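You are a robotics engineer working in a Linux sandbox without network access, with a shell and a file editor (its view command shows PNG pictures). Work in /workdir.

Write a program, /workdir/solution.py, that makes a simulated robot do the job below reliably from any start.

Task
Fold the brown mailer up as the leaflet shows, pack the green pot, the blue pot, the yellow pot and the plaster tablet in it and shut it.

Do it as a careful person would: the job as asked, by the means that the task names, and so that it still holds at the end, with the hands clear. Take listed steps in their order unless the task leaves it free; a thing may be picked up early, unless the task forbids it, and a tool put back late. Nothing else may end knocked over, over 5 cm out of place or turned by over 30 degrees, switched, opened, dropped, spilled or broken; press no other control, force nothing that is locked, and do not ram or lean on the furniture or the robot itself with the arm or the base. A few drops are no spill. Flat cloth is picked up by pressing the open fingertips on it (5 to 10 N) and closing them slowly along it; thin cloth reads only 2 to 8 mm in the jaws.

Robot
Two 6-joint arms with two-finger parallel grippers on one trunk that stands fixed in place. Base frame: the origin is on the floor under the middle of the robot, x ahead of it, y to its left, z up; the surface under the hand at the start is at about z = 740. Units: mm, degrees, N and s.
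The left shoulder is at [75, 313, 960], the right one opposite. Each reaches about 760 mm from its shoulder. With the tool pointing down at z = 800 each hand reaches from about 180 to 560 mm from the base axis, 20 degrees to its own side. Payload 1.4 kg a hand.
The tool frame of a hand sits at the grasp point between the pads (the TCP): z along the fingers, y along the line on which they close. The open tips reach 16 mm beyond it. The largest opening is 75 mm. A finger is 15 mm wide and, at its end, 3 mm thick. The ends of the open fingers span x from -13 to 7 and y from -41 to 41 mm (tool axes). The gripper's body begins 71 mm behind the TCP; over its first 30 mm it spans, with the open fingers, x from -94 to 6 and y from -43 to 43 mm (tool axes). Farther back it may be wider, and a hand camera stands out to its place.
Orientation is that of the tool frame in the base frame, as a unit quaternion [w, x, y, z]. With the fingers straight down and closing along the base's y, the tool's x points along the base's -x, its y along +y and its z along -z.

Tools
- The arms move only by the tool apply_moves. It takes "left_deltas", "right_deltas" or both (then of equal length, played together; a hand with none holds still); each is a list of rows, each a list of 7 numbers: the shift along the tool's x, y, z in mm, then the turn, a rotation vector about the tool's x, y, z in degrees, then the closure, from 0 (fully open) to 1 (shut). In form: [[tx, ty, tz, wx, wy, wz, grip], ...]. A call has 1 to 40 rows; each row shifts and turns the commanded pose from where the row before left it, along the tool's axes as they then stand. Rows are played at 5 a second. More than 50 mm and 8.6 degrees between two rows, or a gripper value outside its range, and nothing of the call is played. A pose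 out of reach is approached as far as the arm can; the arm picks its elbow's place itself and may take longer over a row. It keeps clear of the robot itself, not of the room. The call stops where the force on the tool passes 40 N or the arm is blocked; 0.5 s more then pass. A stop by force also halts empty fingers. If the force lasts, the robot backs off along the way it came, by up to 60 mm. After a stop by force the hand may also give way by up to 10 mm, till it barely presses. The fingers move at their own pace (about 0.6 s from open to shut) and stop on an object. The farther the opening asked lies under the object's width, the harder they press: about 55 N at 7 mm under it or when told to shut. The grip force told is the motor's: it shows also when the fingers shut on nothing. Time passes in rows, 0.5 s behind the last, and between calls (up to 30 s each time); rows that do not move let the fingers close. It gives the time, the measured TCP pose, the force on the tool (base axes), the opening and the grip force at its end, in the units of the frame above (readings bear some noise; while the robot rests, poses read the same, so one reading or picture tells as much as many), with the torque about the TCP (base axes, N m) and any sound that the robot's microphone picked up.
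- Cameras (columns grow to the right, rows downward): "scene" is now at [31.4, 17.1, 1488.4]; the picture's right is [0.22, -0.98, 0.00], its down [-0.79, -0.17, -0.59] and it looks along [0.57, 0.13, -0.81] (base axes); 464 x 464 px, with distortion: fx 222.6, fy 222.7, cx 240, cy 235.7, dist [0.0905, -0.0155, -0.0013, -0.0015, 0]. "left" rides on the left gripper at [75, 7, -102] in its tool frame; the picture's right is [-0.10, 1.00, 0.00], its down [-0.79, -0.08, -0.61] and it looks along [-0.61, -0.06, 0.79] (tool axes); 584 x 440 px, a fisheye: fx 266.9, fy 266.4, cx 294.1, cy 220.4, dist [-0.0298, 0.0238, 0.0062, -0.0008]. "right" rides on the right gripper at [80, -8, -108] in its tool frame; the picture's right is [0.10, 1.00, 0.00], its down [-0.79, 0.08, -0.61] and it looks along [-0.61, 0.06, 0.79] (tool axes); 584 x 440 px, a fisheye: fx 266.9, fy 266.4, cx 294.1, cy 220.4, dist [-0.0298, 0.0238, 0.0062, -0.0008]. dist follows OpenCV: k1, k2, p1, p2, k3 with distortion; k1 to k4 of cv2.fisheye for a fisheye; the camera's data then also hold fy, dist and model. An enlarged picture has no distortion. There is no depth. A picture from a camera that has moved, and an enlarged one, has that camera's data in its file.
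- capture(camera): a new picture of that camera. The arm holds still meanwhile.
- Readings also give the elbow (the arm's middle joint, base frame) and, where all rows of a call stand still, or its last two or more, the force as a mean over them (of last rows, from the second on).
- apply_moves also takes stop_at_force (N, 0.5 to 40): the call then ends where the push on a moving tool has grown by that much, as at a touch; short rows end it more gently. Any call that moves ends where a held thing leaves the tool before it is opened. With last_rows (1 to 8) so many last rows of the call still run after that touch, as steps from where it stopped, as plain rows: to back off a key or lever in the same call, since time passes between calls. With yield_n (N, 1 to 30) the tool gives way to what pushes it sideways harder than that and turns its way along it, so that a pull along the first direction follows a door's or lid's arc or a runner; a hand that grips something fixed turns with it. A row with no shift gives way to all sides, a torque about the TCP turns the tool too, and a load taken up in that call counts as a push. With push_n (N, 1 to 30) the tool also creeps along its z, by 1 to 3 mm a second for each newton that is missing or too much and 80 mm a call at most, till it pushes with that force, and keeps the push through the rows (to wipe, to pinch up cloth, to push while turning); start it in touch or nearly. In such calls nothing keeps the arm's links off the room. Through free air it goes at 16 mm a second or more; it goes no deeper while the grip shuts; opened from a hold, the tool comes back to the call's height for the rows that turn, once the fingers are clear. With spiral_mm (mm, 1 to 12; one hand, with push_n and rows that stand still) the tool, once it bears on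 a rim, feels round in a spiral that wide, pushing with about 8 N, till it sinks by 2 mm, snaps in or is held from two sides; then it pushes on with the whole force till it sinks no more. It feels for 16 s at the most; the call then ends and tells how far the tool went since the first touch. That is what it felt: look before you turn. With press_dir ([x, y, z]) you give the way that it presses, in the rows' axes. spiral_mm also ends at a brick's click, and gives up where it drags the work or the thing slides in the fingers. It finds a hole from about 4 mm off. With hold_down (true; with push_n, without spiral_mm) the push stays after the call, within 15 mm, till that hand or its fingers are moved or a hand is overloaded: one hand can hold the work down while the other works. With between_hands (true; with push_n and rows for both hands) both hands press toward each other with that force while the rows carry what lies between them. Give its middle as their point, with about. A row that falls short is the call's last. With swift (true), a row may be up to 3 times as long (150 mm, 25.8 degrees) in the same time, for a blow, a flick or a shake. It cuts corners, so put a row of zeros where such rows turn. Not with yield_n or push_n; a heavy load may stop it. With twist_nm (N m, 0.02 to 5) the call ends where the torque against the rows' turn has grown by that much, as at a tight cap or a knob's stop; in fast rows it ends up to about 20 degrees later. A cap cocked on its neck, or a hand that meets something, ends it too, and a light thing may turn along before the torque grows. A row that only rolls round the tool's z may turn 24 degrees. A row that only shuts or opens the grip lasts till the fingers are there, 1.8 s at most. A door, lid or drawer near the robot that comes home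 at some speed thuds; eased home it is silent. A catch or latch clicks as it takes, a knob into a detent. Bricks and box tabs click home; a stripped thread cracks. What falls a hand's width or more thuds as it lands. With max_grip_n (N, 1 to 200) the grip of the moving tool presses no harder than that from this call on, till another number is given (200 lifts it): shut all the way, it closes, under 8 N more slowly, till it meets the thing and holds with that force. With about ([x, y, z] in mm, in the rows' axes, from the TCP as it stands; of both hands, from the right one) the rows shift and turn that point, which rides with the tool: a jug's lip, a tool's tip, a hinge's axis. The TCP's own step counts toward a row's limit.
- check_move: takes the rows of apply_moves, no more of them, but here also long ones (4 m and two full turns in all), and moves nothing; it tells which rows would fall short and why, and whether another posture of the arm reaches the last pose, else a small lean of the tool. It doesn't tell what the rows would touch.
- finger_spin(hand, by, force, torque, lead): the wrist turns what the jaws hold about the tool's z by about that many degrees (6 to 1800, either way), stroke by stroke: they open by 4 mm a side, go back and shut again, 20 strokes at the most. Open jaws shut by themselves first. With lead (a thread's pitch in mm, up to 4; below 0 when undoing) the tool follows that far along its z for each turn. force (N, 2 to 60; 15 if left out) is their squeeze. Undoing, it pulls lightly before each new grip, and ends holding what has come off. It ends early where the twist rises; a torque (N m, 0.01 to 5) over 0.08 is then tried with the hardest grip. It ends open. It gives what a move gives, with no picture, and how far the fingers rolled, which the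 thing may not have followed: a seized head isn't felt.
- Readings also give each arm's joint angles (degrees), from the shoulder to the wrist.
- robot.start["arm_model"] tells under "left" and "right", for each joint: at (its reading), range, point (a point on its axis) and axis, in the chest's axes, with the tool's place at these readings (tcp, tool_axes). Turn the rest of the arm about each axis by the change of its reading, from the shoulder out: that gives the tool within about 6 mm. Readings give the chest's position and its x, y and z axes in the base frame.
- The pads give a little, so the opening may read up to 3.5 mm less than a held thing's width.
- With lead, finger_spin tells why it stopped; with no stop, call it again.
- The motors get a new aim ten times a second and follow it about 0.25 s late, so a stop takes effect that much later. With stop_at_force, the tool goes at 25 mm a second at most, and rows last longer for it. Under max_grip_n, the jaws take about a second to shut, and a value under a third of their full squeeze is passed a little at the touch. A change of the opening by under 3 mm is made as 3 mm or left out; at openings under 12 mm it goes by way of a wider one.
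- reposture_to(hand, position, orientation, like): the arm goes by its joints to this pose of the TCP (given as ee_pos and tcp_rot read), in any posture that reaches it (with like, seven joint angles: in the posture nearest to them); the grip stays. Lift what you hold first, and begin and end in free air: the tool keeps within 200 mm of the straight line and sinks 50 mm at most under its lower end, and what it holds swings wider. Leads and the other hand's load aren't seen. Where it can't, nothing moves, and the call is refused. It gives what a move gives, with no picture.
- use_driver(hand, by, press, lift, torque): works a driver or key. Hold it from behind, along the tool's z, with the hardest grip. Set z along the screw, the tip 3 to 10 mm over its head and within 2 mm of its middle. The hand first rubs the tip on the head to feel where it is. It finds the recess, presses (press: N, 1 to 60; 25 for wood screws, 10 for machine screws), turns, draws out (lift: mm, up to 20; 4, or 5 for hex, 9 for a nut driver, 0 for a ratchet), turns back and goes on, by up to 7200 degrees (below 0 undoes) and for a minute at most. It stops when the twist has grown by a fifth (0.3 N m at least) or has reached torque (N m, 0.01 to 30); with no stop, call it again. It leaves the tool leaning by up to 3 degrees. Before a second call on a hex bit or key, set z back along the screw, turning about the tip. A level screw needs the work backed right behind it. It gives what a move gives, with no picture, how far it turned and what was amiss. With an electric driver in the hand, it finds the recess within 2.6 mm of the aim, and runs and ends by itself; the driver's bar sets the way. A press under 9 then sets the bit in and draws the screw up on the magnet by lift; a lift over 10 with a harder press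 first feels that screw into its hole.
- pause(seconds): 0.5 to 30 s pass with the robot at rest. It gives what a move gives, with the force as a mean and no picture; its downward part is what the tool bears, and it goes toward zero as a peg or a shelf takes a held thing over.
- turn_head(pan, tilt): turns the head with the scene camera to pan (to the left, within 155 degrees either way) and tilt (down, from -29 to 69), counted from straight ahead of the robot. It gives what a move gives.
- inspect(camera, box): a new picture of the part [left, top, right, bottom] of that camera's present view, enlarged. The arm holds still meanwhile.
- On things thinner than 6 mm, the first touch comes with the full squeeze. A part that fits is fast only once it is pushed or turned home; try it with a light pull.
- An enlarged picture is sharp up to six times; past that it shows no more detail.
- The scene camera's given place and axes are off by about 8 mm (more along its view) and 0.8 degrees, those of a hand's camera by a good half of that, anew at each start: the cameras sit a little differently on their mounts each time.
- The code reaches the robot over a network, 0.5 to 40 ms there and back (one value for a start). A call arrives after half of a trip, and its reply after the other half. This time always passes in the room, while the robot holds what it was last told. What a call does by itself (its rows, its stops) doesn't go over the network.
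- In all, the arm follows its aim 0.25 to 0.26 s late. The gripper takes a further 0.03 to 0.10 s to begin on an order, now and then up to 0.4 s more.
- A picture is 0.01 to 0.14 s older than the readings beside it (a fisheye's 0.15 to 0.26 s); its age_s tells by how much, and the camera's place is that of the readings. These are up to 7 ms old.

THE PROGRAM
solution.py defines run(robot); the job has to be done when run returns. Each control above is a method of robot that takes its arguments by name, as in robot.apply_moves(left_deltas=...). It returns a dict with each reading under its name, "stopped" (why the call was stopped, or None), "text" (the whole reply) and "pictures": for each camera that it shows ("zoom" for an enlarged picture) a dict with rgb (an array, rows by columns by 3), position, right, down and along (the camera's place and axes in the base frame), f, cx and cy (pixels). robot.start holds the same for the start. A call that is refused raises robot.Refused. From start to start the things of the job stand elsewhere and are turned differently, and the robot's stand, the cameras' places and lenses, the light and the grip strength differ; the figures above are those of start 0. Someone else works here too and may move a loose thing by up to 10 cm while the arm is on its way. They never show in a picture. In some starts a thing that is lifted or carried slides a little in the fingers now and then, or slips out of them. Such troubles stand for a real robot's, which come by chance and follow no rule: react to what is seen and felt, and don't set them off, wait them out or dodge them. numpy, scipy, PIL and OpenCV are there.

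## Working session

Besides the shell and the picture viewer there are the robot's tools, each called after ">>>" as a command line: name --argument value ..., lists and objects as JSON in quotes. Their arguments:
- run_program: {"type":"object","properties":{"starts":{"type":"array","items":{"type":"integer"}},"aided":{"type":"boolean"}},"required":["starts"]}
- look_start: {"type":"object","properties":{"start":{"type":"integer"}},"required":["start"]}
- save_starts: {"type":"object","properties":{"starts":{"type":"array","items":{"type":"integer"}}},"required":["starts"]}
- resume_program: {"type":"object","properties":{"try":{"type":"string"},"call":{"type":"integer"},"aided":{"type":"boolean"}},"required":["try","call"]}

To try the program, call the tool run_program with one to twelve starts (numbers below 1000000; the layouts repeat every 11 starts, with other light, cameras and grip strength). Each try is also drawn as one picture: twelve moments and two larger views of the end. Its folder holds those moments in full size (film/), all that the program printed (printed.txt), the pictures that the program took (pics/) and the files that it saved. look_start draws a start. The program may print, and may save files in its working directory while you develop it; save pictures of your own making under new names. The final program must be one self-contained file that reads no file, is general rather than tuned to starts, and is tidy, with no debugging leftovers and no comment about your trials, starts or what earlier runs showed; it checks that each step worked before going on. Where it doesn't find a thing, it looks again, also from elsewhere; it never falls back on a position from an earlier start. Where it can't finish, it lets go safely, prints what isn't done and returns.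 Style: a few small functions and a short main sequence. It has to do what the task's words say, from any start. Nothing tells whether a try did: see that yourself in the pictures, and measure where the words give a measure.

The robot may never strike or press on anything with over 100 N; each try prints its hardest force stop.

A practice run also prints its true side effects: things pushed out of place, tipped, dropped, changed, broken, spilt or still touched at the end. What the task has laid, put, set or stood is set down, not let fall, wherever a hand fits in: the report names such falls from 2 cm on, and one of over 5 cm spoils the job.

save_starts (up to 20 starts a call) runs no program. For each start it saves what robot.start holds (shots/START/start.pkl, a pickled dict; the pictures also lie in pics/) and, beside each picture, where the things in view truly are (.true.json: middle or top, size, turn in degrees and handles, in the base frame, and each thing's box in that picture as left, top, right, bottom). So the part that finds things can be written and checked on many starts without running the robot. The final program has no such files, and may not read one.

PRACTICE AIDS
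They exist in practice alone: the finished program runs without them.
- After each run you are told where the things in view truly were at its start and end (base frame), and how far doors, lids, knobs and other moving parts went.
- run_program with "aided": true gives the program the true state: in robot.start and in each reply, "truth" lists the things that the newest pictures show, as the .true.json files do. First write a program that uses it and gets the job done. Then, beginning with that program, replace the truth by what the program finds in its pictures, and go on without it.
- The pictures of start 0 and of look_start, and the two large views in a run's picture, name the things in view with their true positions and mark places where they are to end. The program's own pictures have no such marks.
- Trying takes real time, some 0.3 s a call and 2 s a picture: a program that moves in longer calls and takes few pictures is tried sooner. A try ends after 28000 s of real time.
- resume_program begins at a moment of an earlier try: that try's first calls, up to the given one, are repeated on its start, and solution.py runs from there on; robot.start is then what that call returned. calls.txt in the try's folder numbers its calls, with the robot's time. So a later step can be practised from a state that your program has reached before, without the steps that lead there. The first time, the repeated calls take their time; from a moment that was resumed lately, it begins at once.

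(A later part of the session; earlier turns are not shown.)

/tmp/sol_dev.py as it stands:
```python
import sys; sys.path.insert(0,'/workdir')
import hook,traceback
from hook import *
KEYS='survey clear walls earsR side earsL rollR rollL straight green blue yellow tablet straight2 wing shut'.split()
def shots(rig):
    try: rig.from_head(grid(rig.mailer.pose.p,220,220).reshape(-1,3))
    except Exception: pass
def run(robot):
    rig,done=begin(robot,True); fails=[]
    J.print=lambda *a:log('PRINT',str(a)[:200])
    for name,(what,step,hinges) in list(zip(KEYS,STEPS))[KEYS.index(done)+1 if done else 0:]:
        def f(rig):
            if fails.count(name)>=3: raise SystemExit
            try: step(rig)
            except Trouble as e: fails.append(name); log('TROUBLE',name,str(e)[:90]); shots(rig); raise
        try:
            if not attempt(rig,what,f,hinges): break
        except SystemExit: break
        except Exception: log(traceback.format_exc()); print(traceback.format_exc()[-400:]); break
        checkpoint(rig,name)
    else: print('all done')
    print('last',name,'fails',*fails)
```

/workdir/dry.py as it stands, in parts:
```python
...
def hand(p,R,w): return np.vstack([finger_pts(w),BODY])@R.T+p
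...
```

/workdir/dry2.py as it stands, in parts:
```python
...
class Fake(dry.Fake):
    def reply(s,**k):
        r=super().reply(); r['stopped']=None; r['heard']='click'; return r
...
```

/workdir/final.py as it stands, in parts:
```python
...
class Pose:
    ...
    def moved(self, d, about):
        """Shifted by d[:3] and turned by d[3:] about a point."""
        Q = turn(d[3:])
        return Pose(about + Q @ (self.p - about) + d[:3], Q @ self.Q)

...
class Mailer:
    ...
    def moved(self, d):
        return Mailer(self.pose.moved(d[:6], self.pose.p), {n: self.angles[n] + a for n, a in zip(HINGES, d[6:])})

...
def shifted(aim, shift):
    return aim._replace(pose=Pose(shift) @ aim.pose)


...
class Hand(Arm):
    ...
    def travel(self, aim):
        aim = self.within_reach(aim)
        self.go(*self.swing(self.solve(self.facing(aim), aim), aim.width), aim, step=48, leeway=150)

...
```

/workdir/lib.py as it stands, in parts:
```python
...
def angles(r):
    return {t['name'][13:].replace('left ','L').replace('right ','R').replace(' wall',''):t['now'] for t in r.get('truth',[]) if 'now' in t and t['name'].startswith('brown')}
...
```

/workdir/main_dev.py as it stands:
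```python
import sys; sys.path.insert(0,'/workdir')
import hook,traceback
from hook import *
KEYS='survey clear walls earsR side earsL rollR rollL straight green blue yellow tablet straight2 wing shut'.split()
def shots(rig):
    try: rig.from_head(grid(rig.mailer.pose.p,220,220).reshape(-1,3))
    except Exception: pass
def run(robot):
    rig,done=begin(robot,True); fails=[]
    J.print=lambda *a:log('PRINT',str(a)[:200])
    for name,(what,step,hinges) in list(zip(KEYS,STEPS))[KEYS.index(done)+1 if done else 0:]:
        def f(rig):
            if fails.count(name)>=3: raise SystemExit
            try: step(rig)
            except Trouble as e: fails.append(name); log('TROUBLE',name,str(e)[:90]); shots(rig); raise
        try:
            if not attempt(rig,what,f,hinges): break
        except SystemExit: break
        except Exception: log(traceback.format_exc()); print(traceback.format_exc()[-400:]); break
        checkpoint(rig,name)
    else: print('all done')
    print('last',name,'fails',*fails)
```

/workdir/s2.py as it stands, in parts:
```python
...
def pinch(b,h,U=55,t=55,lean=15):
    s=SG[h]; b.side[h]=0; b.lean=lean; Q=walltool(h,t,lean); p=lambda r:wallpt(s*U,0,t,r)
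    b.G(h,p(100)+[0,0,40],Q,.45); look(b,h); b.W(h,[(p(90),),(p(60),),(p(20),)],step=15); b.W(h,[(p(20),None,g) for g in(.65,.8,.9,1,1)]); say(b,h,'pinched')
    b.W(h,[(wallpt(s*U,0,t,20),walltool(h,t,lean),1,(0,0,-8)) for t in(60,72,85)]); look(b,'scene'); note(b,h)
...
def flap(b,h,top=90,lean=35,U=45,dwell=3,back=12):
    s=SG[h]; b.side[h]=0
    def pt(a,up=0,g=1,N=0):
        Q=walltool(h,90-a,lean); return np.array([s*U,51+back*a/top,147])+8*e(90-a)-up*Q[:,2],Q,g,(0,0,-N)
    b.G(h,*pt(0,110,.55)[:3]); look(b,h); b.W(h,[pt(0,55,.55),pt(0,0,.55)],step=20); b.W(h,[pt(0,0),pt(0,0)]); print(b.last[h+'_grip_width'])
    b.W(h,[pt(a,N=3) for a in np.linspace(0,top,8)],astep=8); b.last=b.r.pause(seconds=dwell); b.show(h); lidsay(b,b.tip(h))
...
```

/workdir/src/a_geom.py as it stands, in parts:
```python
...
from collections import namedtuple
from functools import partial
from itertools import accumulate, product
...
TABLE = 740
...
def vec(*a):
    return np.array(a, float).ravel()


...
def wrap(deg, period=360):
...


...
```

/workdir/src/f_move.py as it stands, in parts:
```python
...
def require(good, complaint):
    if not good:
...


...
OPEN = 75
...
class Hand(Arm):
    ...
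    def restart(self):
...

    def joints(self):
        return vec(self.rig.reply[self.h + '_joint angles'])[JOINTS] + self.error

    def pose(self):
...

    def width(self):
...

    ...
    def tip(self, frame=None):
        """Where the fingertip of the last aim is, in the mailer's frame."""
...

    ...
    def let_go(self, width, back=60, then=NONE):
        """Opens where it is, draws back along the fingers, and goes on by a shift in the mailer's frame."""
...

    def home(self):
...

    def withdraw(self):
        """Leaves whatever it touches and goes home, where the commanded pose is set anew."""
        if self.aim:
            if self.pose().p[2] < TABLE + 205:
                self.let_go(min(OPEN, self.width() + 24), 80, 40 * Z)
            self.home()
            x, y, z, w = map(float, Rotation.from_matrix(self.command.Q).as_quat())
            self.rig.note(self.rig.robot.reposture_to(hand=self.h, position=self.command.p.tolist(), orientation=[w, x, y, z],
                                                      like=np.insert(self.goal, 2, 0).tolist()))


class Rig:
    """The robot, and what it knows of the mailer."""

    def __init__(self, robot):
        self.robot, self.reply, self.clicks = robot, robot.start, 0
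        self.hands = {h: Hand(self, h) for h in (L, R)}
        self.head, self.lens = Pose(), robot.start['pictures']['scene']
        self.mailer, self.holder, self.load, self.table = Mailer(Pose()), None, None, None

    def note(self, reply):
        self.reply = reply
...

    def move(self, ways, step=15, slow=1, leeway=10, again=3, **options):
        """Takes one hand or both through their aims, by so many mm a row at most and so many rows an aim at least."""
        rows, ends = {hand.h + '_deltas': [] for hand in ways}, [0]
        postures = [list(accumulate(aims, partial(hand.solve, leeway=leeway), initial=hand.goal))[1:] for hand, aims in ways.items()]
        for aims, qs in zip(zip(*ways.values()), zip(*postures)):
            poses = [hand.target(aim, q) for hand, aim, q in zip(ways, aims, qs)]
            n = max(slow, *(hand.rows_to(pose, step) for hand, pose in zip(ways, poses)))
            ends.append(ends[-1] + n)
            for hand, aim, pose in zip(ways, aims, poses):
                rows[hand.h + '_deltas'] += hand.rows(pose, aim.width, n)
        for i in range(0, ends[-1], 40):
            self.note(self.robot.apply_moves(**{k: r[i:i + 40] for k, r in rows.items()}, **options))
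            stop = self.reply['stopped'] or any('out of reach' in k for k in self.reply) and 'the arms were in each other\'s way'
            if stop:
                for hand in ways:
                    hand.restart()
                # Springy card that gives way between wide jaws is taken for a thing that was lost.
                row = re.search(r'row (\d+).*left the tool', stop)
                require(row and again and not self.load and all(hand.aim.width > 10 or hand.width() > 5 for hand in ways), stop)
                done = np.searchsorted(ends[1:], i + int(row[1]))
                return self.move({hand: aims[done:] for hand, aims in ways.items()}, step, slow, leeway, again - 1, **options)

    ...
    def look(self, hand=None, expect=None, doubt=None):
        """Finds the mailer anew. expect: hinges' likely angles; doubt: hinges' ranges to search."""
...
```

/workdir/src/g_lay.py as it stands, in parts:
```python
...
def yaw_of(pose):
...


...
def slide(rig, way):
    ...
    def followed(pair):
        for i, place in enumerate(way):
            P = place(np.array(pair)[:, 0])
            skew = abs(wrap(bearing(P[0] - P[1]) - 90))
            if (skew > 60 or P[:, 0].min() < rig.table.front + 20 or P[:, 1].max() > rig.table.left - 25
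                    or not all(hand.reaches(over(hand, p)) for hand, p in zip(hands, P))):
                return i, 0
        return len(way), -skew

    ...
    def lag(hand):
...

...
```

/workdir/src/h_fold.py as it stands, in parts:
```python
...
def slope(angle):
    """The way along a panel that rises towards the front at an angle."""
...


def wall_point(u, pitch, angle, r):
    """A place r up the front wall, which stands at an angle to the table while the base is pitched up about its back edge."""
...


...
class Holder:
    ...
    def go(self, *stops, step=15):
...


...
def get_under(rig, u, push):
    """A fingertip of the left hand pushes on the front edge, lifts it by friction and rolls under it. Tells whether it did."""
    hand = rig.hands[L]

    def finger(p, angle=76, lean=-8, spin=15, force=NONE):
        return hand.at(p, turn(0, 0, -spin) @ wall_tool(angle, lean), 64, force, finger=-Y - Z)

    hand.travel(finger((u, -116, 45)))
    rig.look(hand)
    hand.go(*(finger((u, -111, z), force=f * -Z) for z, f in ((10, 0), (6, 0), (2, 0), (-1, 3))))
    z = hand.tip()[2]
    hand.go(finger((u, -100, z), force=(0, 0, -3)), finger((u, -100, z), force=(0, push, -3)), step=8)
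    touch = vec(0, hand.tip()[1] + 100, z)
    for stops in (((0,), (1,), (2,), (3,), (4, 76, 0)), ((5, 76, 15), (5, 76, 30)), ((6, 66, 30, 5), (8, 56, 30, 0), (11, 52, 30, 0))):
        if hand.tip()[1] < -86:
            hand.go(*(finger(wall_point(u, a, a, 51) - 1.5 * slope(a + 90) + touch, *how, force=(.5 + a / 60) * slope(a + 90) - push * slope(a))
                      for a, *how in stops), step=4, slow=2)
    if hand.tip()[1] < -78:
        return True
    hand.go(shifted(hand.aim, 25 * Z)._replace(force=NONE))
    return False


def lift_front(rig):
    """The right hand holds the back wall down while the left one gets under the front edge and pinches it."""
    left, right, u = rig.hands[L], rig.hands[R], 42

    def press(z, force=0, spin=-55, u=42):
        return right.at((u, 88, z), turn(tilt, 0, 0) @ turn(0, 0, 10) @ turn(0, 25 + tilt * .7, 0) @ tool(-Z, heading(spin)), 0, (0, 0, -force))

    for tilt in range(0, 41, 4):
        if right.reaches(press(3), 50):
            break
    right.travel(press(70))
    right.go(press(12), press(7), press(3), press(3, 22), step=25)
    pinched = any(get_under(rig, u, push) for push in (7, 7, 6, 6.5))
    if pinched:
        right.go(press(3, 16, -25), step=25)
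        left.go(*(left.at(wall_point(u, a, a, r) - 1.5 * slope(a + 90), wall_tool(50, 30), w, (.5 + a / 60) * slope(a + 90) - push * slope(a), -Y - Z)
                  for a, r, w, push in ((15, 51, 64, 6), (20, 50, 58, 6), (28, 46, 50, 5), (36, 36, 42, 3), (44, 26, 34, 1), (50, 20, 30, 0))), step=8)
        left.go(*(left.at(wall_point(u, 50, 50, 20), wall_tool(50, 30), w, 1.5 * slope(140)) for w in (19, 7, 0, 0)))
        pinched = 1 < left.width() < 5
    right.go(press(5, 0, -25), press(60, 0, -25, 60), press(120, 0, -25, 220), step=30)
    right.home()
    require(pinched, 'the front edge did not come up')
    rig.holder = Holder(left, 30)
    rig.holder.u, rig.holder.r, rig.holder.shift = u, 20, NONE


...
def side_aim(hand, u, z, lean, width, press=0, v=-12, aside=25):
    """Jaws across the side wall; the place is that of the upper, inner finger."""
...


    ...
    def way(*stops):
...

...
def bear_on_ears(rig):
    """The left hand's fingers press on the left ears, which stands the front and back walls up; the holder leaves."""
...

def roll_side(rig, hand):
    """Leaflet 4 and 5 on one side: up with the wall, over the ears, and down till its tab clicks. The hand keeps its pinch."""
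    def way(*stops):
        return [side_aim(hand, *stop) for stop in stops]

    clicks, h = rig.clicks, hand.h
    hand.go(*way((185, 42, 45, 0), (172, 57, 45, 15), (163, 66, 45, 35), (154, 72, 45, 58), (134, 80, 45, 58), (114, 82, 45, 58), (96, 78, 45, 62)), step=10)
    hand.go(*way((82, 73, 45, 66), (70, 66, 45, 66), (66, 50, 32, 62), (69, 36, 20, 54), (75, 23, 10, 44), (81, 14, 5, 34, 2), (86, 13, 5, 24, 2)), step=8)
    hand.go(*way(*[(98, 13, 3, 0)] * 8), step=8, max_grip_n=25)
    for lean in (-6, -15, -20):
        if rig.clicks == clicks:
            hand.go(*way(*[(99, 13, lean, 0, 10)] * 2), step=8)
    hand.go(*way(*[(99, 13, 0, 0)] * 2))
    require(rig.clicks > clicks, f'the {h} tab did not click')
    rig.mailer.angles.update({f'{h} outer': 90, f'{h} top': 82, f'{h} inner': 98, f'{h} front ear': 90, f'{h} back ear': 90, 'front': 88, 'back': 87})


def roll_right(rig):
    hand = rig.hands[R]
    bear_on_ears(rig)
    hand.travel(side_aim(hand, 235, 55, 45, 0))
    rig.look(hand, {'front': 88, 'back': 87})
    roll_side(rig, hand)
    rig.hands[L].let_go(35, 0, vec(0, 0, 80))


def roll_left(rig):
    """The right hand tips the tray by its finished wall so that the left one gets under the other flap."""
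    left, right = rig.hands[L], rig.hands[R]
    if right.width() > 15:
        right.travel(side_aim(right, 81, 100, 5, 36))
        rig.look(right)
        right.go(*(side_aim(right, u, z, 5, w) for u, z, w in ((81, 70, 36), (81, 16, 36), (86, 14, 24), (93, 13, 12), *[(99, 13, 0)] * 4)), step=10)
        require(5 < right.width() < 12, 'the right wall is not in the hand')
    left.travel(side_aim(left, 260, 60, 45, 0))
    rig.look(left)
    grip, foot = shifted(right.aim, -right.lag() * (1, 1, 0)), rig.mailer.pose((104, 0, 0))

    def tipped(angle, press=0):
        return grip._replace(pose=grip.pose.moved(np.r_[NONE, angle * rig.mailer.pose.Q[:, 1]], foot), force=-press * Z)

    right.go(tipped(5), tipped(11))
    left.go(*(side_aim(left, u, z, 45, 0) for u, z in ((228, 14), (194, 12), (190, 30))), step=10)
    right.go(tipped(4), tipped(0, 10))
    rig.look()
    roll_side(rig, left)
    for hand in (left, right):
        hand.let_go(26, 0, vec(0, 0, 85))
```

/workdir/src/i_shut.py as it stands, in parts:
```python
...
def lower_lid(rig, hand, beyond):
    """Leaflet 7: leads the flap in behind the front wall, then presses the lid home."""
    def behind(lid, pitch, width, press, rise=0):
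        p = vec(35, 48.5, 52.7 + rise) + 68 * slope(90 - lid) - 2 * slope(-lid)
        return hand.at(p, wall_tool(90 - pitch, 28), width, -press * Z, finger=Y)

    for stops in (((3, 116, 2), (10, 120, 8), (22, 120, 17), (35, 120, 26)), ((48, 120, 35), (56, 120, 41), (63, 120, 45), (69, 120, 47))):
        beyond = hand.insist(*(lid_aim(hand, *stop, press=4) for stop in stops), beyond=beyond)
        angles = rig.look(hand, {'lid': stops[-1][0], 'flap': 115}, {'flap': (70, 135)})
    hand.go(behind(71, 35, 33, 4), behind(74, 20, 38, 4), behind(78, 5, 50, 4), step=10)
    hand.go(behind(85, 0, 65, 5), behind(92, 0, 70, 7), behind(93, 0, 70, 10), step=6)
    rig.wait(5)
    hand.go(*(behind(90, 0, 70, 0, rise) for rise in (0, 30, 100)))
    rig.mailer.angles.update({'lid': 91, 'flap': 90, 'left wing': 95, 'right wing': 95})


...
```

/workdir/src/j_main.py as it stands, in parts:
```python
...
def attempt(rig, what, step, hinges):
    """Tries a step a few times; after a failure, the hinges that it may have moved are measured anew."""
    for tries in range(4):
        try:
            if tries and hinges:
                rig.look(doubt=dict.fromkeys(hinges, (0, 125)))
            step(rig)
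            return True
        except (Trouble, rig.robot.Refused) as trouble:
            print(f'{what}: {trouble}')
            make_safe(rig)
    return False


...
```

```bash
cd /workdir; cp -r src src_076; python3 - <<'E'
import re
def sub(f,a,b):
    s=open('src/'+f).read(); assert s.count(a)==1,(f,a,s.count(a)); open('src/'+f,'w').write(s.replace(a,b))
sub('a_geom.py','from functools import partial','from contextlib import suppress\nfrom functools import partial')
sub('f_move.py','''    def joints(self):''','''    def slacken(self):
        """Makes the measured pose the commanded one."""
        self.restart()
        x, y, z, w = map(float, Rotation.from_matrix(self.command.Q).as_quat())
        with suppress(self.rig.robot.Refused):
            self.rig.note(self.rig.robot.reposture_to(hand=self.h, position=self.command.p.tolist(), orientation=[w, x, y, z],
                                                      like=self.rig.reply[self.h + '_joint angles']))

    def joints(self):''')
s=open('src/f_move.py').read()
i=s.index('    def withdraw(self):'); j=s.index('\n\nclass Rig')
s=s[:i]+'''    def withdraw(self):
        """Leaves whatever it touches and goes home."""
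        self.slacken()
        if self.aim and self.pose().p[2] < TABLE + 205:
            self.let_go(min(OPEN, self.width() + 24), 80, 40 * Z)
        self.home()
'''+s[j:]
open('src/f_move.py','w').write(s)
sub('f_move.py','''                for hand in ways:
                    hand.restart()
''','''                for hand in ways:
                    hand.restart() if self.reply['stopped'] else hand.slacken()
''')
sub('f_move.py','''        self.robot, self.reply, self.clicks = robot, robot.start, 0''','''        self.robot, self.reply, self.clicks, self.tries = robot, robot.start, 0, 0''')
sub('j_main.py','''    for tries in range(4):
        try:
            if tries and hinges:''','''    for rig.tries in range(4):
        try:
            if rig.tries and hinges:''')
sub('h_fold.py','''    for stops in (((0,), (1,), (2,), (3,), (4, 76, 0)), ((5, 76, 15), (5, 76, 30)), ((6, 66, 30, 5), (8, 56, 30, 0), (11, 52, 30, 0))):
        if hand.tip()[1] < -86:
            hand.go(*(finger(wall_point(u, a, a, 51) - 1.5 * slope(a + 90) + touch, *how, force=(.5 + a / 60) * slope(a + 90) - push * slope(a))
                      for a, *how in stops), step=4, slow=2)
''','''    stops = (0,), (1,), (2,), (3,), (4, 76, 0), (5, 76, 15), (5, 76, 30), (6, 66, 30, 5), (8, 56, 30, 0), (11, 52, 30, 0)
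    if touch[1] < 14:
        hand.go(*(finger(wall_point(u, a, a, 51) - 1.5 * slope(a + 90) + touch, *how, force=(.5 + a / 60) * slope(a + 90) - push * slope(a))
                  for a, *how in stops), step=4, slow=2)
''')
sub('h_fold.py','for push in (7, 7, 6, 6.5))','for push in vec(7, 7, 6.3, 6.6) - rig.tries * .5)')
s=open('src/h_fold.py').read()
i=s.index('def roll_side('); j=s.index('def roll_right(')
s=s[:i]+'''def roll_side(rig, hand):
    """Leaflet 4 and 5 on one side: up with the wall, over the ears and down. A wall that is curled already is stood up from outside."""
    if rig.mailer.angles[hand.h + ' top'] < 30:
        over = (185, 42, 45, 0), (172, 57, 45, 15), (163, 66, 45, 35), (154, 72, 45, 58), (134, 80, 45, 58), (114, 82, 45, 58), (96, 78, 45, 62)
        down = (82, 73, 45, 66), (70, 66, 45, 66), (66, 50, 32, 62), (69, 36, 20, 54), (75, 23, 10, 44)
    else:
        over = (190, 65, 45, 30), (150, 75, 45, 62), (100, 74, 45, 62), (62, 76, 45, 62)
        down = (50, 62, 30, 66), (49, 40, 12, 60), (62, 24, 5, 47)
    hand.go(*(side_aim(hand, *stop) for stop in over), step=10)
    hand.go(*(side_aim(hand, *stop) for stop in (*down, (81, 14, 5, 34, 2), (86, 13, 5, 24, 2))), step=8)


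def seat_tab(rig, hand, clicks):
    """Squeezes the rolled wall and rocks it, which draws the inner wall down till its tab clicks. The hand keeps its pinch."""
    h = hand.h
    for lean, press in ((-6, 10), (-15, 10), (3, 0), (-6, 10), (-15, 10), (-20, 10), (3, 0), (-10, 14), (-20, 14)):
        if rig.clicks == clicks:
            hand.go(*[side_aim(hand, 99, 13, lean, 0, press)] * 2, step=8)
    hand.go(*[side_aim(hand, 99, 13, 0, 0)] * 2)
    require(rig.clicks > clicks, f'the {h} tab did not click')
    rig.mailer.angles.update({f'{h} outer': 90, f'{h} top': 82, f'{h} inner': 98, f'{h} front ear': 90, f'{h} back ear': 90, 'front': 88, 'back': 87})


'''+s[j:]
s=s.replace('''(86, 13, 5, 24, 2))), step=8)
''','''(86, 13, 5, 24, 2))), step=8)
    hand.go(*[side_aim(hand, 98, 13, 3, 0)] * 8, step=8, max_grip_n=25)
''')
open('src/h_fold.py','w').write(s)
sub('h_fold.py','''    hand = rig.hands[R]
    bear_on_ears(rig)''','''    hand, clicks = rig.hands[R], rig.clicks
    bear_on_ears(rig)''')
sub('h_fold.py','''    roll_side(rig, hand)
    rig.hands[L]''','''    roll_side(rig, hand)
    seat_tab(rig, hand, clicks)
    rig.hands[L]''')
sub('h_fold.py','''    left, right = rig.hands[L], rig.hands[R]
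    if right.width() > 15:''','''    left, right, clicks = rig.hands[L], rig.hands[R], rig.clicks
    if right.width() > 15:''')
sub('h_fold.py','''    for hand in (left, right):
        hand.let_go(26, 0, vec(0, 0, 85))''','''    right.let_go(26, 0, 85 * Z)
    right.home()
    seat_tab(rig, left, clicks)
    left.let_go(26, 0, 85 * Z)''')
sub('g_lay.py','''        for i, place in enumerate(way):
            P = place(np.array(pair)[:, 0])
            skew''','''        """How far a pair of nooks can be followed, and whether the front one's push turns the blank the right way."""
        helps = np.clip(wrap(yaw_of(way[-1]) - yaw_of(way[0])) // 3, -1, 1) * np.sign(min(pair, key=lambda nook: nook[0, 1])[0, 0])
        for i, place in enumerate(way):
            P = place(np.array(pair)[:, 0])
            skew''')
sub('g_lay.py','''                return i, 0
        return len(way), -skew''','''                return i, helps
        return len(way), helps, -skew''')
sub('i_shut.py','''        angles = rig.look(hand, {'lid': stops[-1][0], 'flap': 115}, {'flap': (70, 135)})''','''        rig.look(hand, {'lid': stops[-1][0], 'flap': 115}, {'flap': (70, 135)})''')
E
sed -i 's|np.clip(wrap(yaw_of(way\[-1\]) - yaw_of(way\[0\])) // 3, -1, 1)|np.clip(round(wrap(yaw_of(way[-1]) - yaw_of(way[0])) / 6), -1, 1)|' src/g_lay.py; grep -n 'helps' src/g_lay.py; cat dry2.py | head -70; cat dryall.sh
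```

```text
234:        helps = np.clip(round(wrap(yaw_of(way[-1]) - yaw_of(way[0])) / 6), -1, 1) * np.sign(min(pair, key=lambda nook: nook[0, 1])[0, 0])
240:                return i, helps
241:        return len(way), helps, -skew
"""Kinematic dry run of the new code: python3 dry2.py x y [dx dy dyaw] [steps]"""
import sys; sys.path.insert(0,'/workdir/src')
import dry,pickle,numpy as np
import j_main as J, f_move as F, g_lay as G, h_fold as H, i_shut as I, d_arm as D
from j_main import *
np.set_printoptions(precision=1,suppress=True,linewidth=200)
class Fake(dry.Fake):
    def reply(s,**k):
        r=super().reply(); r['stopped']=None; r['heard']='click'; return r
    def apply_moves(s,**k):
        import io,contextlib
        o=io.StringIO()
        with contextlib.redirect_stdout(o): r=super().apply_moves(**k)
        f=sys._getframe(2)
        while f.f_code.co_name in('go','travel','move','let_go','home','insist'): f=f.f_back
        if o.getvalue(): print('  ','phys' if s.phys else 'cmd ',f.f_code.co_name,f.f_lineno,o.getvalue().split(' ',3)[3].strip())
        return r
def look(rig,hand=None,expect=None,doubt=None):
    rig.mailer=rig.mailer.folded(expect or {}); 
    for n in (doubt or {}):
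        if 'wing' in n: rig.mailer.angles[n]=97
    return rig.mailer.angles
Rig.look=look; Rig.from_hand=lambda s,h:None
Hand.joints=lambda s:getattr(s,'goal',vec(s.rig.reply[s.h+'_joint angles'])[JOINTS])
Hand.width=lambda s:max(s.aim.width,getattr(s,'holding',2.2)) if s.aim else 75
TH={}
def search(rig,names):
    for h in rig.hands.values(): h.home()
    return {n:TH[n] for n in names}
def find_thing(view,name,p,span,shade=0):
    for h in RIG.hands.values(): h.holding=40 if name==TABLET else 36
    return 1,TH[name]
G.search=I.search=search; G.find_thing=find_thing; I.pack=pack=I.put_in
def run(x,y,d=(0,0,0),phys=False,only=None):
    global RIG
    f=Fake(0); f.phys=phys
    F.SPRING=D.SPRING*(1e9 if phys else 1); F.FRICTION=D.FRICTION*(0 if phys else 1)
    rig=RIG=Rig(f); rig.table=Table(x-125,y+370,None,None); flat,work,last=work_places(rig)
    rig.mailer=Mailer(flat@Pose((d[0],d[1],0),turn(0,0,d[2])))
    for k,n in enumerate(THINGS): TH[n]=on_table(430+60*(k%2),300 if k<2 else -250,-80)
    for h in rig.hands.values(): h.home()
    def jolt(r,work=work): r.mailer=Mailer(work@Pose((d[0],d[1],0),turn(0,0,d[2])),r.mailer.angles); [setattr(h,'holding',2.2) for h in r.hands.values()]
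    steps=[('lift',lift_front),('back',lambda r:crease_back(r,50)),('earsR',lambda r:fold_ears(r,R)),('side',crease_side),('jolt',jolt),('earsL',lambda r:fold_ears(r,L)),('rollR',roll_right),('rollL',roll_left),('straight',straighten),
           *[('pack',lambda r,n=n:pack(r,n)) for n in THINGS],("jolt",lambda r:jolt(r,last)),('wing',lambda r:fold_wing(r,R)),('shut',shut),('half',lambda r:r.mailer.angles.update(lid=39,flap=65)),('open',open_lid)]
    for name,g in steps:
        try: g(rig)
        except Trouble as e:
            import traceback; tb=traceback.extract_tb(sys.exc_info()[2]); print('  TROUBLE',name,e,[(t.name,t.lineno) for t in tb if t.name not in('run','<lambda>','move','solve','require','<listcomp>')])
            for h in rig.hands.values(): h.command=reading_pose(rig.reply,h.h)
        if only==name: break
    print('phys' if phys else 'cmd',x,y,d,'calls',f.n,'time',round(f.t))
if __name__=='__main__':
    a=[float(v) for v in sys.argv[1:6]]
    for phys in(False,True): run(a[0],a[1],a[2:] or (0,0,0),phys,sys.argv[6] if len(sys.argv)>6 else None)
for a in "$@"; do python3 dry2.py $a 2>&1 | cut -c1-180 | tail -8; done
```

```bash
cd /workdir; cp /tmp/sol_dev.py solution.py; cmp solution.py main_dev.py; sed -n '/^def roll_side/,$p' src/h_fold.py; sh dryall.sh "400 25 0 0 0" "400 -45 28 25 3"
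```

```text
def roll_side(rig, hand):
    """Leaflet 4 and 5 on one side: up with the wall, over the ears and down. A wall that is curled already is stood up from outside."""
    if rig.mailer.angles[hand.h + ' top'] < 30:
        over = (185, 42, 45, 0), (172, 57, 45, 15), (163, 66, 45, 35), (154, 72, 45, 58), (134, 80, 45, 58), (114, 82, 45, 58), (96, 78, 45, 62)
        down = (82, 73, 45, 66), (70, 66, 45, 66), (66, 50, 32, 62), (69, 36, 20, 54), (75, 23, 10, 44)
    else:
        over = (190, 65, 45, 30), (150, 75, 45, 62), (100, 74, 45, 62), (62, 76, 45, 62)
        down = (50, 62, 30, 66), (49, 40, 12, 60), (62, 24, 5, 47)
    hand.go(*(side_aim(hand, *stop) for stop in over), step=10)
    hand.go(*(side_aim(hand, *stop) for stop in (*down, (81, 14, 5, 34, 2), (86, 13, 5, 24, 2))), step=8)
    hand.go(*[side_aim(hand, 98, 13, 3, 0)] * 8, step=8, max_grip_n=25)


def seat_tab(rig, hand, clicks):
    """Squeezes the rolled wall and rocks it, which draws the inner wall down till its tab clicks. The hand keeps its pinch."""
    h = hand.h
    for lean, press in ((-6, 10), (-15, 10), (3, 0), (-6, 10), (-15, 10), (-20, 10), (3, 0), (-10, 14), (-20, 14)):
        if rig.clicks == clicks:
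            hand.go(*[side_aim(hand, 99, 13, lean, 0, press)] * 2, step=8)
    hand.go(*[side_aim(hand, 99, 13, 0, 0)] * 2)
    require(rig.clicks > clicks, f'the {h} tab did not click')
    rig.mailer.angles.update({f'{h} outer': 90, f'{h} top': 82, f'{h} inner': 98, f'{h} front ear': 90, f'{h} back ear': 90, 'front': 88, 'back': 87})


def roll_right(rig):
    hand, clicks = rig.hands[R], rig.clicks
    bear_on_ears(rig)
    hand.travel(side_aim(hand, 235, 55, 45, 0))
    rig.look(hand, {'front': 88, 'back': 87})
    roll_side(rig, hand)
    seat_tab(rig, hand, clicks)
    rig.hands[L].let_go(35, 0, vec(0, 0, 80))


def roll_left(rig):
    """The right hand tips the tray by its finished wall so that the left one gets under the other flap."""
    left, right, clicks = rig.hands[L], rig.hands[R], rig.clicks
    if right.width() > 15:
        right.travel(side_aim(right, 81, 100, 5, 36))
        rig.look(right)
        right.go(*(side_aim(right, u, z, 5, w) for u, z, w in ((81, 70, 36), (81, 16, 36), (86, 14, 24), (93, 13, 12), *[(99, 13, 0)] * 4)), step=10)
        require(5 < right.width() < 12, 'the right wall is not in the hand')
    left.travel(side_aim(left, 260, 60, 45, 0))
    rig.look(left)
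    grip, foot = shifted(right.aim, -right.lag() * (1, 1, 0)), rig.mailer.pose((104, 0, 0))

    def tipped(angle, press=0):
        return grip._replace(pose=grip.pose.moved(np.r_[NONE, angle * rig.mailer.pose.Q[:, 1]], foot), force=-press * Z)

    right.go(tipped(5), tipped(11))
    left.go(*(side_aim(left, u, z, 45, 0) for u, z in ((228, 14), (194, 12), (190, 30))), step=10)
    right.go(tipped(4), tipped(0, 10))
    rig.look()
    roll_side(rig, left)
    right.let_go(26, 0, 85 * Z)
    right.home()
    seat_tab(rig, left, clicks)
    left.let_go(26, 0, 85 * Z)
cmd 400.0 25.0 [0.0, 0.0, 0.0] calls 170 time 420
phys 400.0 25.0 [0.0, 0.0, 0.0] calls 170 time 394
   phys bear_on_ears 224 {'left joints': ([22.0, 35.0, 106.0, 22.0, 53.0, 116.0], 0)}
   phys bear_on_ears 226 {'left joints': ([22.0, 43.0, 108.0, 13.0, 53.0, 116.0], 0)}
   phys bear_on_ears 227 {'left joints': ([22.0, 45.0, 108.0, 11.0, 53.0, 116.0], 0)}
   phys bear_on_ears 229 {'left joints': ([22.0, 45.0, 108.0, 11.0, 53.0, 116.0], 0)}
   phys bear_on_ears 231 {'left joints': ([22.0, 45.0, 108.0, 11.0, 53.0, 116.0], 0)}
   phys roll_right 265 {'left joints': ([22.0, 33.0, 105.0, 25.0, 53.0, 116.0], 0)}
   phys roll_left 276 {'left joints': ([22.0, 29.0, 102.0, 33.0, 53.0, 116.0], 0)}
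phys 400.0 -45.0 [28.0, 25.0, 3.0] calls 182 time 404
```

```bash
cd /workdir; python3 - <<'E'
s=open('src/h_fold.py').read()
i=s.index('def seat_tab(')
s=s[:i]+'''def pinch_wall(rig, hand):
    """Takes a rolled side wall from above."""
    hand.travel(side_aim(hand, 81, 100, 5, 36))
    rig.look(hand)
    hand.go(*(side_aim(hand, u, z, 5, w) for u, z, w in ((81, 70, 36), (81, 16, 36), (86, 14, 24), (93, 13, 12), *[(99, 13, 0)] * 4)), step=10, max_grip_n=25)
    require(5 < hand.width() < 12, f'the {hand.h} wall is not in the hand')


def seat_tab(rig, hand, clicks):
    """Rocks the pinched wall, which draws the inner wall down till its tab clicks. The hand keeps its pinch."""
    h = hand.h
    for lean, press in ((-6, 10), (-15, 10), (3, 0), (-6, 10), (-15, 10), (-20, 10), (3, 0), (-10, 14), (-20, 14)):
        if rig.clicks == clicks:
            hand.go(*[side_aim(hand, 99, 13, lean, 0, press)] * 2, step=8)
    hand.go(*[side_aim(hand, 99, 13, 0, 0)] * 2)
    require(rig.clicks > clicks or stands(rig, h), f'the {h} tab did not click')
    rig.mailer.angles.update({f'{h} outer': 90, f'{h} top': 82, f'{h} inner': 98, f'{h} front ear': 90, f'{h} back ear': 90, 'front': 88, 'back': 87})


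def stands(rig, h):
    """Whether the side wall was seen to stay upright by itself, which it does only with its tab in the slot."""
    return rig.mailer.angles[h + ' outer'] > 82


def roll_right(rig):
    hand, clicks = rig.hands[R], rig.clicks
    if stands(rig, R):
        pinch_wall(rig, hand)
        return seat_tab(rig, hand, clicks)
    bear_on_ears(rig)
    hand.travel(side_aim(hand, 235, 55, 45, 0))
    rig.look(hand, {'front': 88, 'back': 87})
    roll_side(rig, hand)
    seat_tab(rig, hand, clicks)
    rig.hands[L].let_go(35, 0, 80 * Z)


def get_under_left(rig):
    """The right hand tips the tray by its finished wall so that the left one gets under the other flap."""
    left, right = rig.hands[L], rig.hands[R]
    if right.width() > 15:
        pinch_wall(rig, right)
    left.travel(side_aim(left, 260, 60, 45, 0))
    rig.look(left)
    grip, foot = shifted(right.aim, -right.lag() * (1, 1, 0)), rig.mailer.pose((104, 0, 0))

    def tipped(angle, press=0):
        return grip._replace(pose=grip.pose.moved(np.r_[NONE, angle * rig.mailer.pose.Q[:, 1]], foot), force=-press * Z)

    right.go(tipped(5), tipped(11))
    left.go(*(side_aim(left, u, z, 45, 0) for u, z in ((228, 14), (194, 12), (190, 30))), step=10)
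    right.go(tipped(4), tipped(0, 10))
    rig.look()


def roll_left(rig):
    left, right, clicks = rig.hands[L], rig.hands[R], rig.clicks
    if stands(rig, L):
        pinch_wall(rig, left)
    else:
        get_under_left(rig)
        roll_side(rig, left)
        right.let_go(26, 0, 85 * Z)
        right.home()
    seat_tab(rig, left, clicks)
    left.let_go(26, 0, 85 * Z)
'''
open('src/h_fold.py','w').write(s)
E
sh dryall.sh "400 25 0 0 0 straight"
```

```text
cmd 400.0 25.0 [0.0, 0.0, 0.0] calls 77 time 210
phys 400.0 25.0 [0.0, 0.0, 0.0] calls 77 time 194
```

>>> run_program --starts '[11,12,13,14,15,16,17,18,19,20,21]' --aided true

```text
start 11: the program ran to its end; ended at 676 s after 373 calls; force stops 0; side effects: none; picture: runs/078_start11/film.png
truly, at the start (base frame, mm): brown mailer middle [416.0, 61.0, 741.0], turned -94.0 degrees; green pot middle [593.0, 257.0, 754.0], turned 108.0 degrees; brown mailer inside top [420.0, 60.0, 743.0], turned -94.0 degrees; blue pot middle [528.0, 335.0, 754.0], turned 101.0 degrees; yellow pot middle [586.0, -125.0, 754.0], turned 15.0 degrees; plaster tablet middle [559.0, -211.0, 750.0], turned -95.0 degrees; middle yellow weir middle [500.0, -440.0, 779.0], turned -90.0 degrees; trap lid middle [388.0, -595.0, 753.0], turned -90.0 degrees; tall blue weir middle [500.0, -400.0, 784.0], turned -90.0 degrees; low green weir middle [500.0, -360.0, 774.0], turned -90.0 degrees; trap tank middle [570.0, -609.0, 792.0], turned -90.0 degrees; brown mailer left inner wall middle [428.0, 246.0, 741.0], turned to 0.0 degrees (shut 90.0, open 0.0); strainer basket middle [560.0, -790.0, 778.0], turned -90.0 degrees; brown mailer left wall top middle [426.0, 218.0, 741.0], turned to 0.0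 degrees (shut 90.0, open 0.0); brown mailer right inner wall middle [404.0, -125.0, 741.0], turned to 0.0 degrees (shut 90.0, open 0.0); plate middle [680.0, 690.0, 831.0], turned 90.0 degrees
truly, at the end (base frame, mm): brown mailer middle [403.0, 30.0, 741.0], turned -90.0 degrees; green pot middle [402.0, -28.0, 757.0], turned 27.0 degrees; brown mailer inside top [407.0, 30.0, 743.0], turned -90.0 degrees; blue pot middle [411.0, 8.0, 757.0], turned 11.0 degrees; yellow pot middle [403.0, 53.0, 757.0], turned 84.0 degrees; plaster tablet middle [404.0, 96.0, 753.0], turned -4.0 degrees; tall blue weir middle [500.0, -400.0, 784.0], turned -90.0 degrees; middle yellow weir middle [500.0, -440.0, 779.0], turned -90.0 degrees; low green weir middle [500.0, -360.0, 774.0], turned -90.0 degrees; trap lid middle [388.0, -595.0, 753.0], turned -90.0 degrees; brown mailer left wall top middle [404.0, 130.0, 793.0], turned to 80.6 degrees (shut 90.0, open 0.0); brown mailer left outer wall middle [404.0, 133.0, 767.0], turned to 89.5 degrees (shut 90.0, open 0.0); brown mailer left inner wall middle [404.0, 126.0, 769.0], turned to 98.5 degrees (shut 90.0, open 0.0); brown mailer left lid wing middle [404.0, 119.0, 772.0], turned to 99.5 degrees (shut 90.0, open 0.0); brown mailer right wall top middle [403.0, -70.0, 793.0], turned to 81.7 degrees (shut 90.0, open 0.0); trap tank middle [570.0, -609.0, 792.0], turned -90.0 degrees
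truly, parts that move: brown mailer left inner wall turns from 90 (shut) to 0 (open) degrees: 0 at the start, 0 to 103.1 on the way, 98.5 at the end; brown mailer left wall top turns from 90 (shut) to 0 (open) degrees: 0 at the start, 0 to 98.7 on the way, 80.6 at the end; brown mailer right inner wall turns from 90 (shut) to 0 (open) degrees: 0 at the start, 0 to 111.3 on the way, 97.4 at the end; brown mailer left front ear turns from 90 (shut) to 0 (open) degrees: -0 at the start, -0 to 172 on the way, 89.4 at the end; brown mailer left outer wall turns from 90 (shut) to 0 (open) degrees: -0 at the start, -1.8 to 90.8 on the way, 89.5 at the end; brown mailer left back ear turns from 90 (shut) to 0 (open) degrees: 0 at the start, -5.6 to 172 on the way, 89.4 at the end; brown mailer left lid wing turns from 90 (shut) to 0 (open) degrees: 0 at the start, 0 to 169 on the way, 99.5 at the end; brown mailer back wall turns from 90 (shut) to 0 (open) degrees: -0 at the start, -0 to 140.1 on the way, 91.5 at the end
all done
last shut fails

start 12: the program ran to its end; ended at 692 s after 381 calls; force stops 0; side effects: none; picture: runs/078_start12/film.png
truly, at the start (base frame, mm): brown mailer middle [437.0, 119.0, 741.0], turned -81.0 degrees; green pot middle [666.0, 391.0, 754.0], turned 88.0 degrees; brown mailer inside top [441.0, 119.0, 743.0], turned -81.0 degrees; blue pot middle [406.0, 400.0, 754.0], turned 85.0 degrees; yellow pot middle [614.0, -112.0, 754.0], turned -114.0 degrees; plaster tablet middle [485.0, -141.0, 750.0], turned -28.0 degrees; trap lid middle [438.0, -545.0, 753.0], turned -90.0 degrees; middle yellow weir middle [550.0, -390.0, 779.0], turned -90.0 degrees; tall blue weir middle [550.0, -350.0, 784.0],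 turned -90.0 degrees; brown mailer left front ear middle [345.0, 226.0, 741.0], turned to -0.0 degrees (shut 90.0, open 0.0); low green weir middle [550.0, -310.0, 774.0], turned -90.0 degrees; brown mailer left outer wall middle [416.0, 246.0, 741.0], turned to -0.0 degrees (shut 90.0, open 0.0); brown mailer left wall top middle [411.0, 274.0, 741.0], turned to 0.0 degrees (shut 90.0, open 0.0); brown mailer left inner wall middle [407.0, 302.0, 741.0], turned to 0.0 degrees (shut 90.0, open 0.0); brown mailer front wall middle [363.0, 107.0, 741.0], turned to 0.0 degrees (shut 90.0, open 0.0); trap tank middle [620.0, -558.0, 792.0], turned -90.0 degrees
truly, at the end (base frame, mm): brown mailer middle [421.0, 34.0, 741.0], turned -85.0 degrees; green pot middle [421.0, -29.0, 757.0], turned -9.0 degrees; blue pot middle [416.0, 9.0, 757.0], turned -16.0 degrees; yellow pot middle [413.0, 55.0, 757.0], turned -42.0 degrees; plaster tablet middle [415.0, 95.0, 753.0], turned 3.0 degrees; trap lid middle [438.0, -545.0, 753.0], turned -90.0 degrees; tall blue weir middle [550.0, -350.0, 784.0], turned -90.0 degrees; middle yellow weir middle [550.0, -390.0, 779.0], turned -90.0 degrees; low green weir middle [550.0, -310.0, 774.0], turned -90.0 degrees; brown mailer left wall top middle [412.0, 134.0, 793.0], turned to 78.4 degrees (shut 90.0, open 0.0); brown mailer left front ear middle [384.0, 132.0, 766.0], turned to 89.4 degrees (shut 90.0, open 0.0); brown mailer left outer wall middle [412.0, 138.0, 767.0], turned to 89.6 degrees (shut 90.0, open 0.0); brown mailer left inner wall middle [412.0, 130.0, 769.0], turned to 100.7 degrees (shut 90.0, open 0.0); brown mailer left lid wing middle [413.0, 123.0, 774.0], turned to 100.7 degrees (shut 90.0, open 0.0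); brown mailer right wall top middle [429.0, -65.0, 793.0], turned to 84.6 degrees (shut 90.0, open 0.0); brown mailer right front ear middle [401.0, -68.0, 766.0], turned to 89.4 degrees (shut 90.0, open 0.0)
truly, parts that move: brown mailer left front ear turns from 90 (shut) to 0 (open) degrees: -0 at the start, -0 to 172 on the way, 89.4 at the end; brown mailer left outer wall turns from 90 (shut) to 0 (open) degrees: -0 at the start, -2.1 to 90.8 on the way, 89.6 at the end; brown mailer left wall top turns from 90 (shut) to 0 (open) degrees: 0 at the start, 0 to 98.5 on the way, 78.4 at the end; brown mailer left inner wall turns from 90 (shut) to 0 (open) degrees: 0 at the start, 0 to 112.4 on the way, 100.7 at the end; brown mailer front wall turns from 90 (shut) to 0 (open) degrees: 0 at the start, 0 to 93 on the way, 88.9 at the end; brown mailer left back ear turns from 90 (shut) to 0 (open) degrees: 0 at the start, -5.7 to 172 on the way, 89.4 at the end; brown mailer back wall turns from 90 (shut) to 0 (open) degrees: -0 at the start, -0 to 140.1 on the way, 91.5 at the end; brown mailer lid turns from 90 (shut) to 0 (open) degrees: -0 at the start, -0 to 88.8 on the way, 88.8 at the end
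all done
last shut fails

start 13: the program ran to its end; ended at 681 s after 378 calls; force stops 0; side effects: none; picture: runs/078_start13/film.png
truly, at the start (base frame, mm): brown mailer middle [436.0, 67.0, 741.0], turned -69.0 degrees; green pot middle [342.0, 322.0, 754.0], turned -88.0 degrees; brown mailer inside top [439.0, 68.0, 743.0], turned -69.0 degrees; blue pot middle [583.0, 287.0, 754.0], turned -149.0 degrees; yellow pot middle [532.0, -233.0, 754.0], turned 127.0 degrees; plaster tablet middle [340.0, -190.0, 750.0], turned 94.0 degrees; brown mailer right front ear middle [411.0, -72.0, 741.0], turned to -0.0 degrees (shut 90.0, open 0.0); brown mailer front wall middle [366.0, 40.0, 741.0], turned to 0.0 degrees (shut 90.0, open 0.0); brown mailer right outer wall middle [482.0, -54.0, 741.0], turned to -0.0 degrees (shut 90.0, open 0.0); brown mailer right wall top middle [492.0, -80.0, 741.0], turned to 0.0 degrees (shut 90.0, open 0.0); brown mailer right inner wall middle [502.0, -107.0, 741.0], turned to 0.0 degrees (shut 90.0, open 0.0); brown mailer left front ear middle [324.0, 154.0, 741.0], turned to -0.0 degrees (shut 90.0, open 0.0); brown mailer right back ear middle [547.0, -20.0, 741.0], turned to 0.0 degrees (shut 90.0, open 0.0); brown mailer left inner wall middle [369.0, 240.0, 741.0], turned to 0.0 degrees (shut 90.0, open 0.0); brown mailer back wall middle [505.0, 94.0, 741.0], turned to -0.0 degrees (shut 90.0, open 0.0); brown mailer left outer wall middle [389.0, 187.0, 741.0], turned to -0.0 degrees (shut 90.0, open 0.0)
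truly, at the end (base frame, mm): brown mailer middle [350.0, 57.0, 741.0], turned -98.0 degrees; green pot middle [350.0, -8.0, 757.0], turned 162.0 degrees; brown mailer inside top [354.0, 57.0, 743.0], turned -98.0 degrees; blue pot middle [351.0, 35.0, 757.0], turned 117.0 degrees; yellow pot middle [353.0, 74.0, 757.0], turned -161.0 degrees; plaster tablet middle [361.0, 117.0, 753.0], turned 171.0 degrees; tall blue weir middle [500.0, -400.0, 784.0], turned -90.0 degrees; low green weir middle [500.0, -360.0, 774.0], turned -90.0 degrees; middle yellow weir middle [500.0, -440.0, 779.0], turned -90.0 degrees; brown mailer left lid wing middle [372.0, 144.0, 826.0], turned to 100.3 degrees (shut 90.0, open 0.0); trap lid middle [388.0, -595.0, 753.0], turned -90.0 degrees; brown mailer left wall top middle [364.0, 157.0, 793.0], turned to 81.1 degrees (shut 90.0, open 0.0); brown mailer left outer wall middle [365.0, 160.0, 767.0], turned to 89.5 degrees (shut 90.0, open 0.0); brown mailer left inner wall middle [364.0, 153.0, 769.0], turned to 98.0 degrees (shut 90.0, open 0.0); brown mailer tuck flap middle [332.0, 60.0, 870.0], turned to 75.6 degrees (shut 90.0, open 0.0); brown mailer right lid wing middle [347.0, -33.0, 826.0], turned to 95.8 degrees (shut 90.0, open 0.0)
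truly, parts that move: brown mailer right front ear turns from 90 (shut) to 0 (open) degrees: -0 at the start, -0.7 to 172 on the way, 89.4 at the end; brown mailer front wall turns from 90 (shut) to 0 (open) degrees: 0 at the start, 0 to 93 on the way, 89.6 at the end; brown mailer right outer wall turns from 90 (shut) to 0 (open) degrees: -0 at the start, -0 to 90.8 on the way, 89.5 at the end; brown mailer right wall top turns from 90 (shut) to 0 (open) degrees: 0 at the start, 0 to 98 on the way, 81.1 at the end; brown mailer right inner wall turns from 90 (shut) to 0 (open) degrees: 0 at the start, 0 to 100 on the way, 98 at the end; brown mailer left front ear turns from 90 (shut) to 0 (open) degrees: -0 at the start, -0 to 172 on the way, 89.4 at the end; brown mailer right back ear turns from 90 (shut) to 0 (open) degrees: 0 at the start, 0 to 172 on the way, 89.4 at the end; brown mailer left inner wall turns from 90 (shut) to 0 (open) degrees: 0 at the start, 0 to 106.2 on the way, 98 at the end
all done
last shut fails

start 14: the program ran to its end; ended at 806 s after 477 calls; force stops 0; side effects: none; picture: runs/078_start14/film.png
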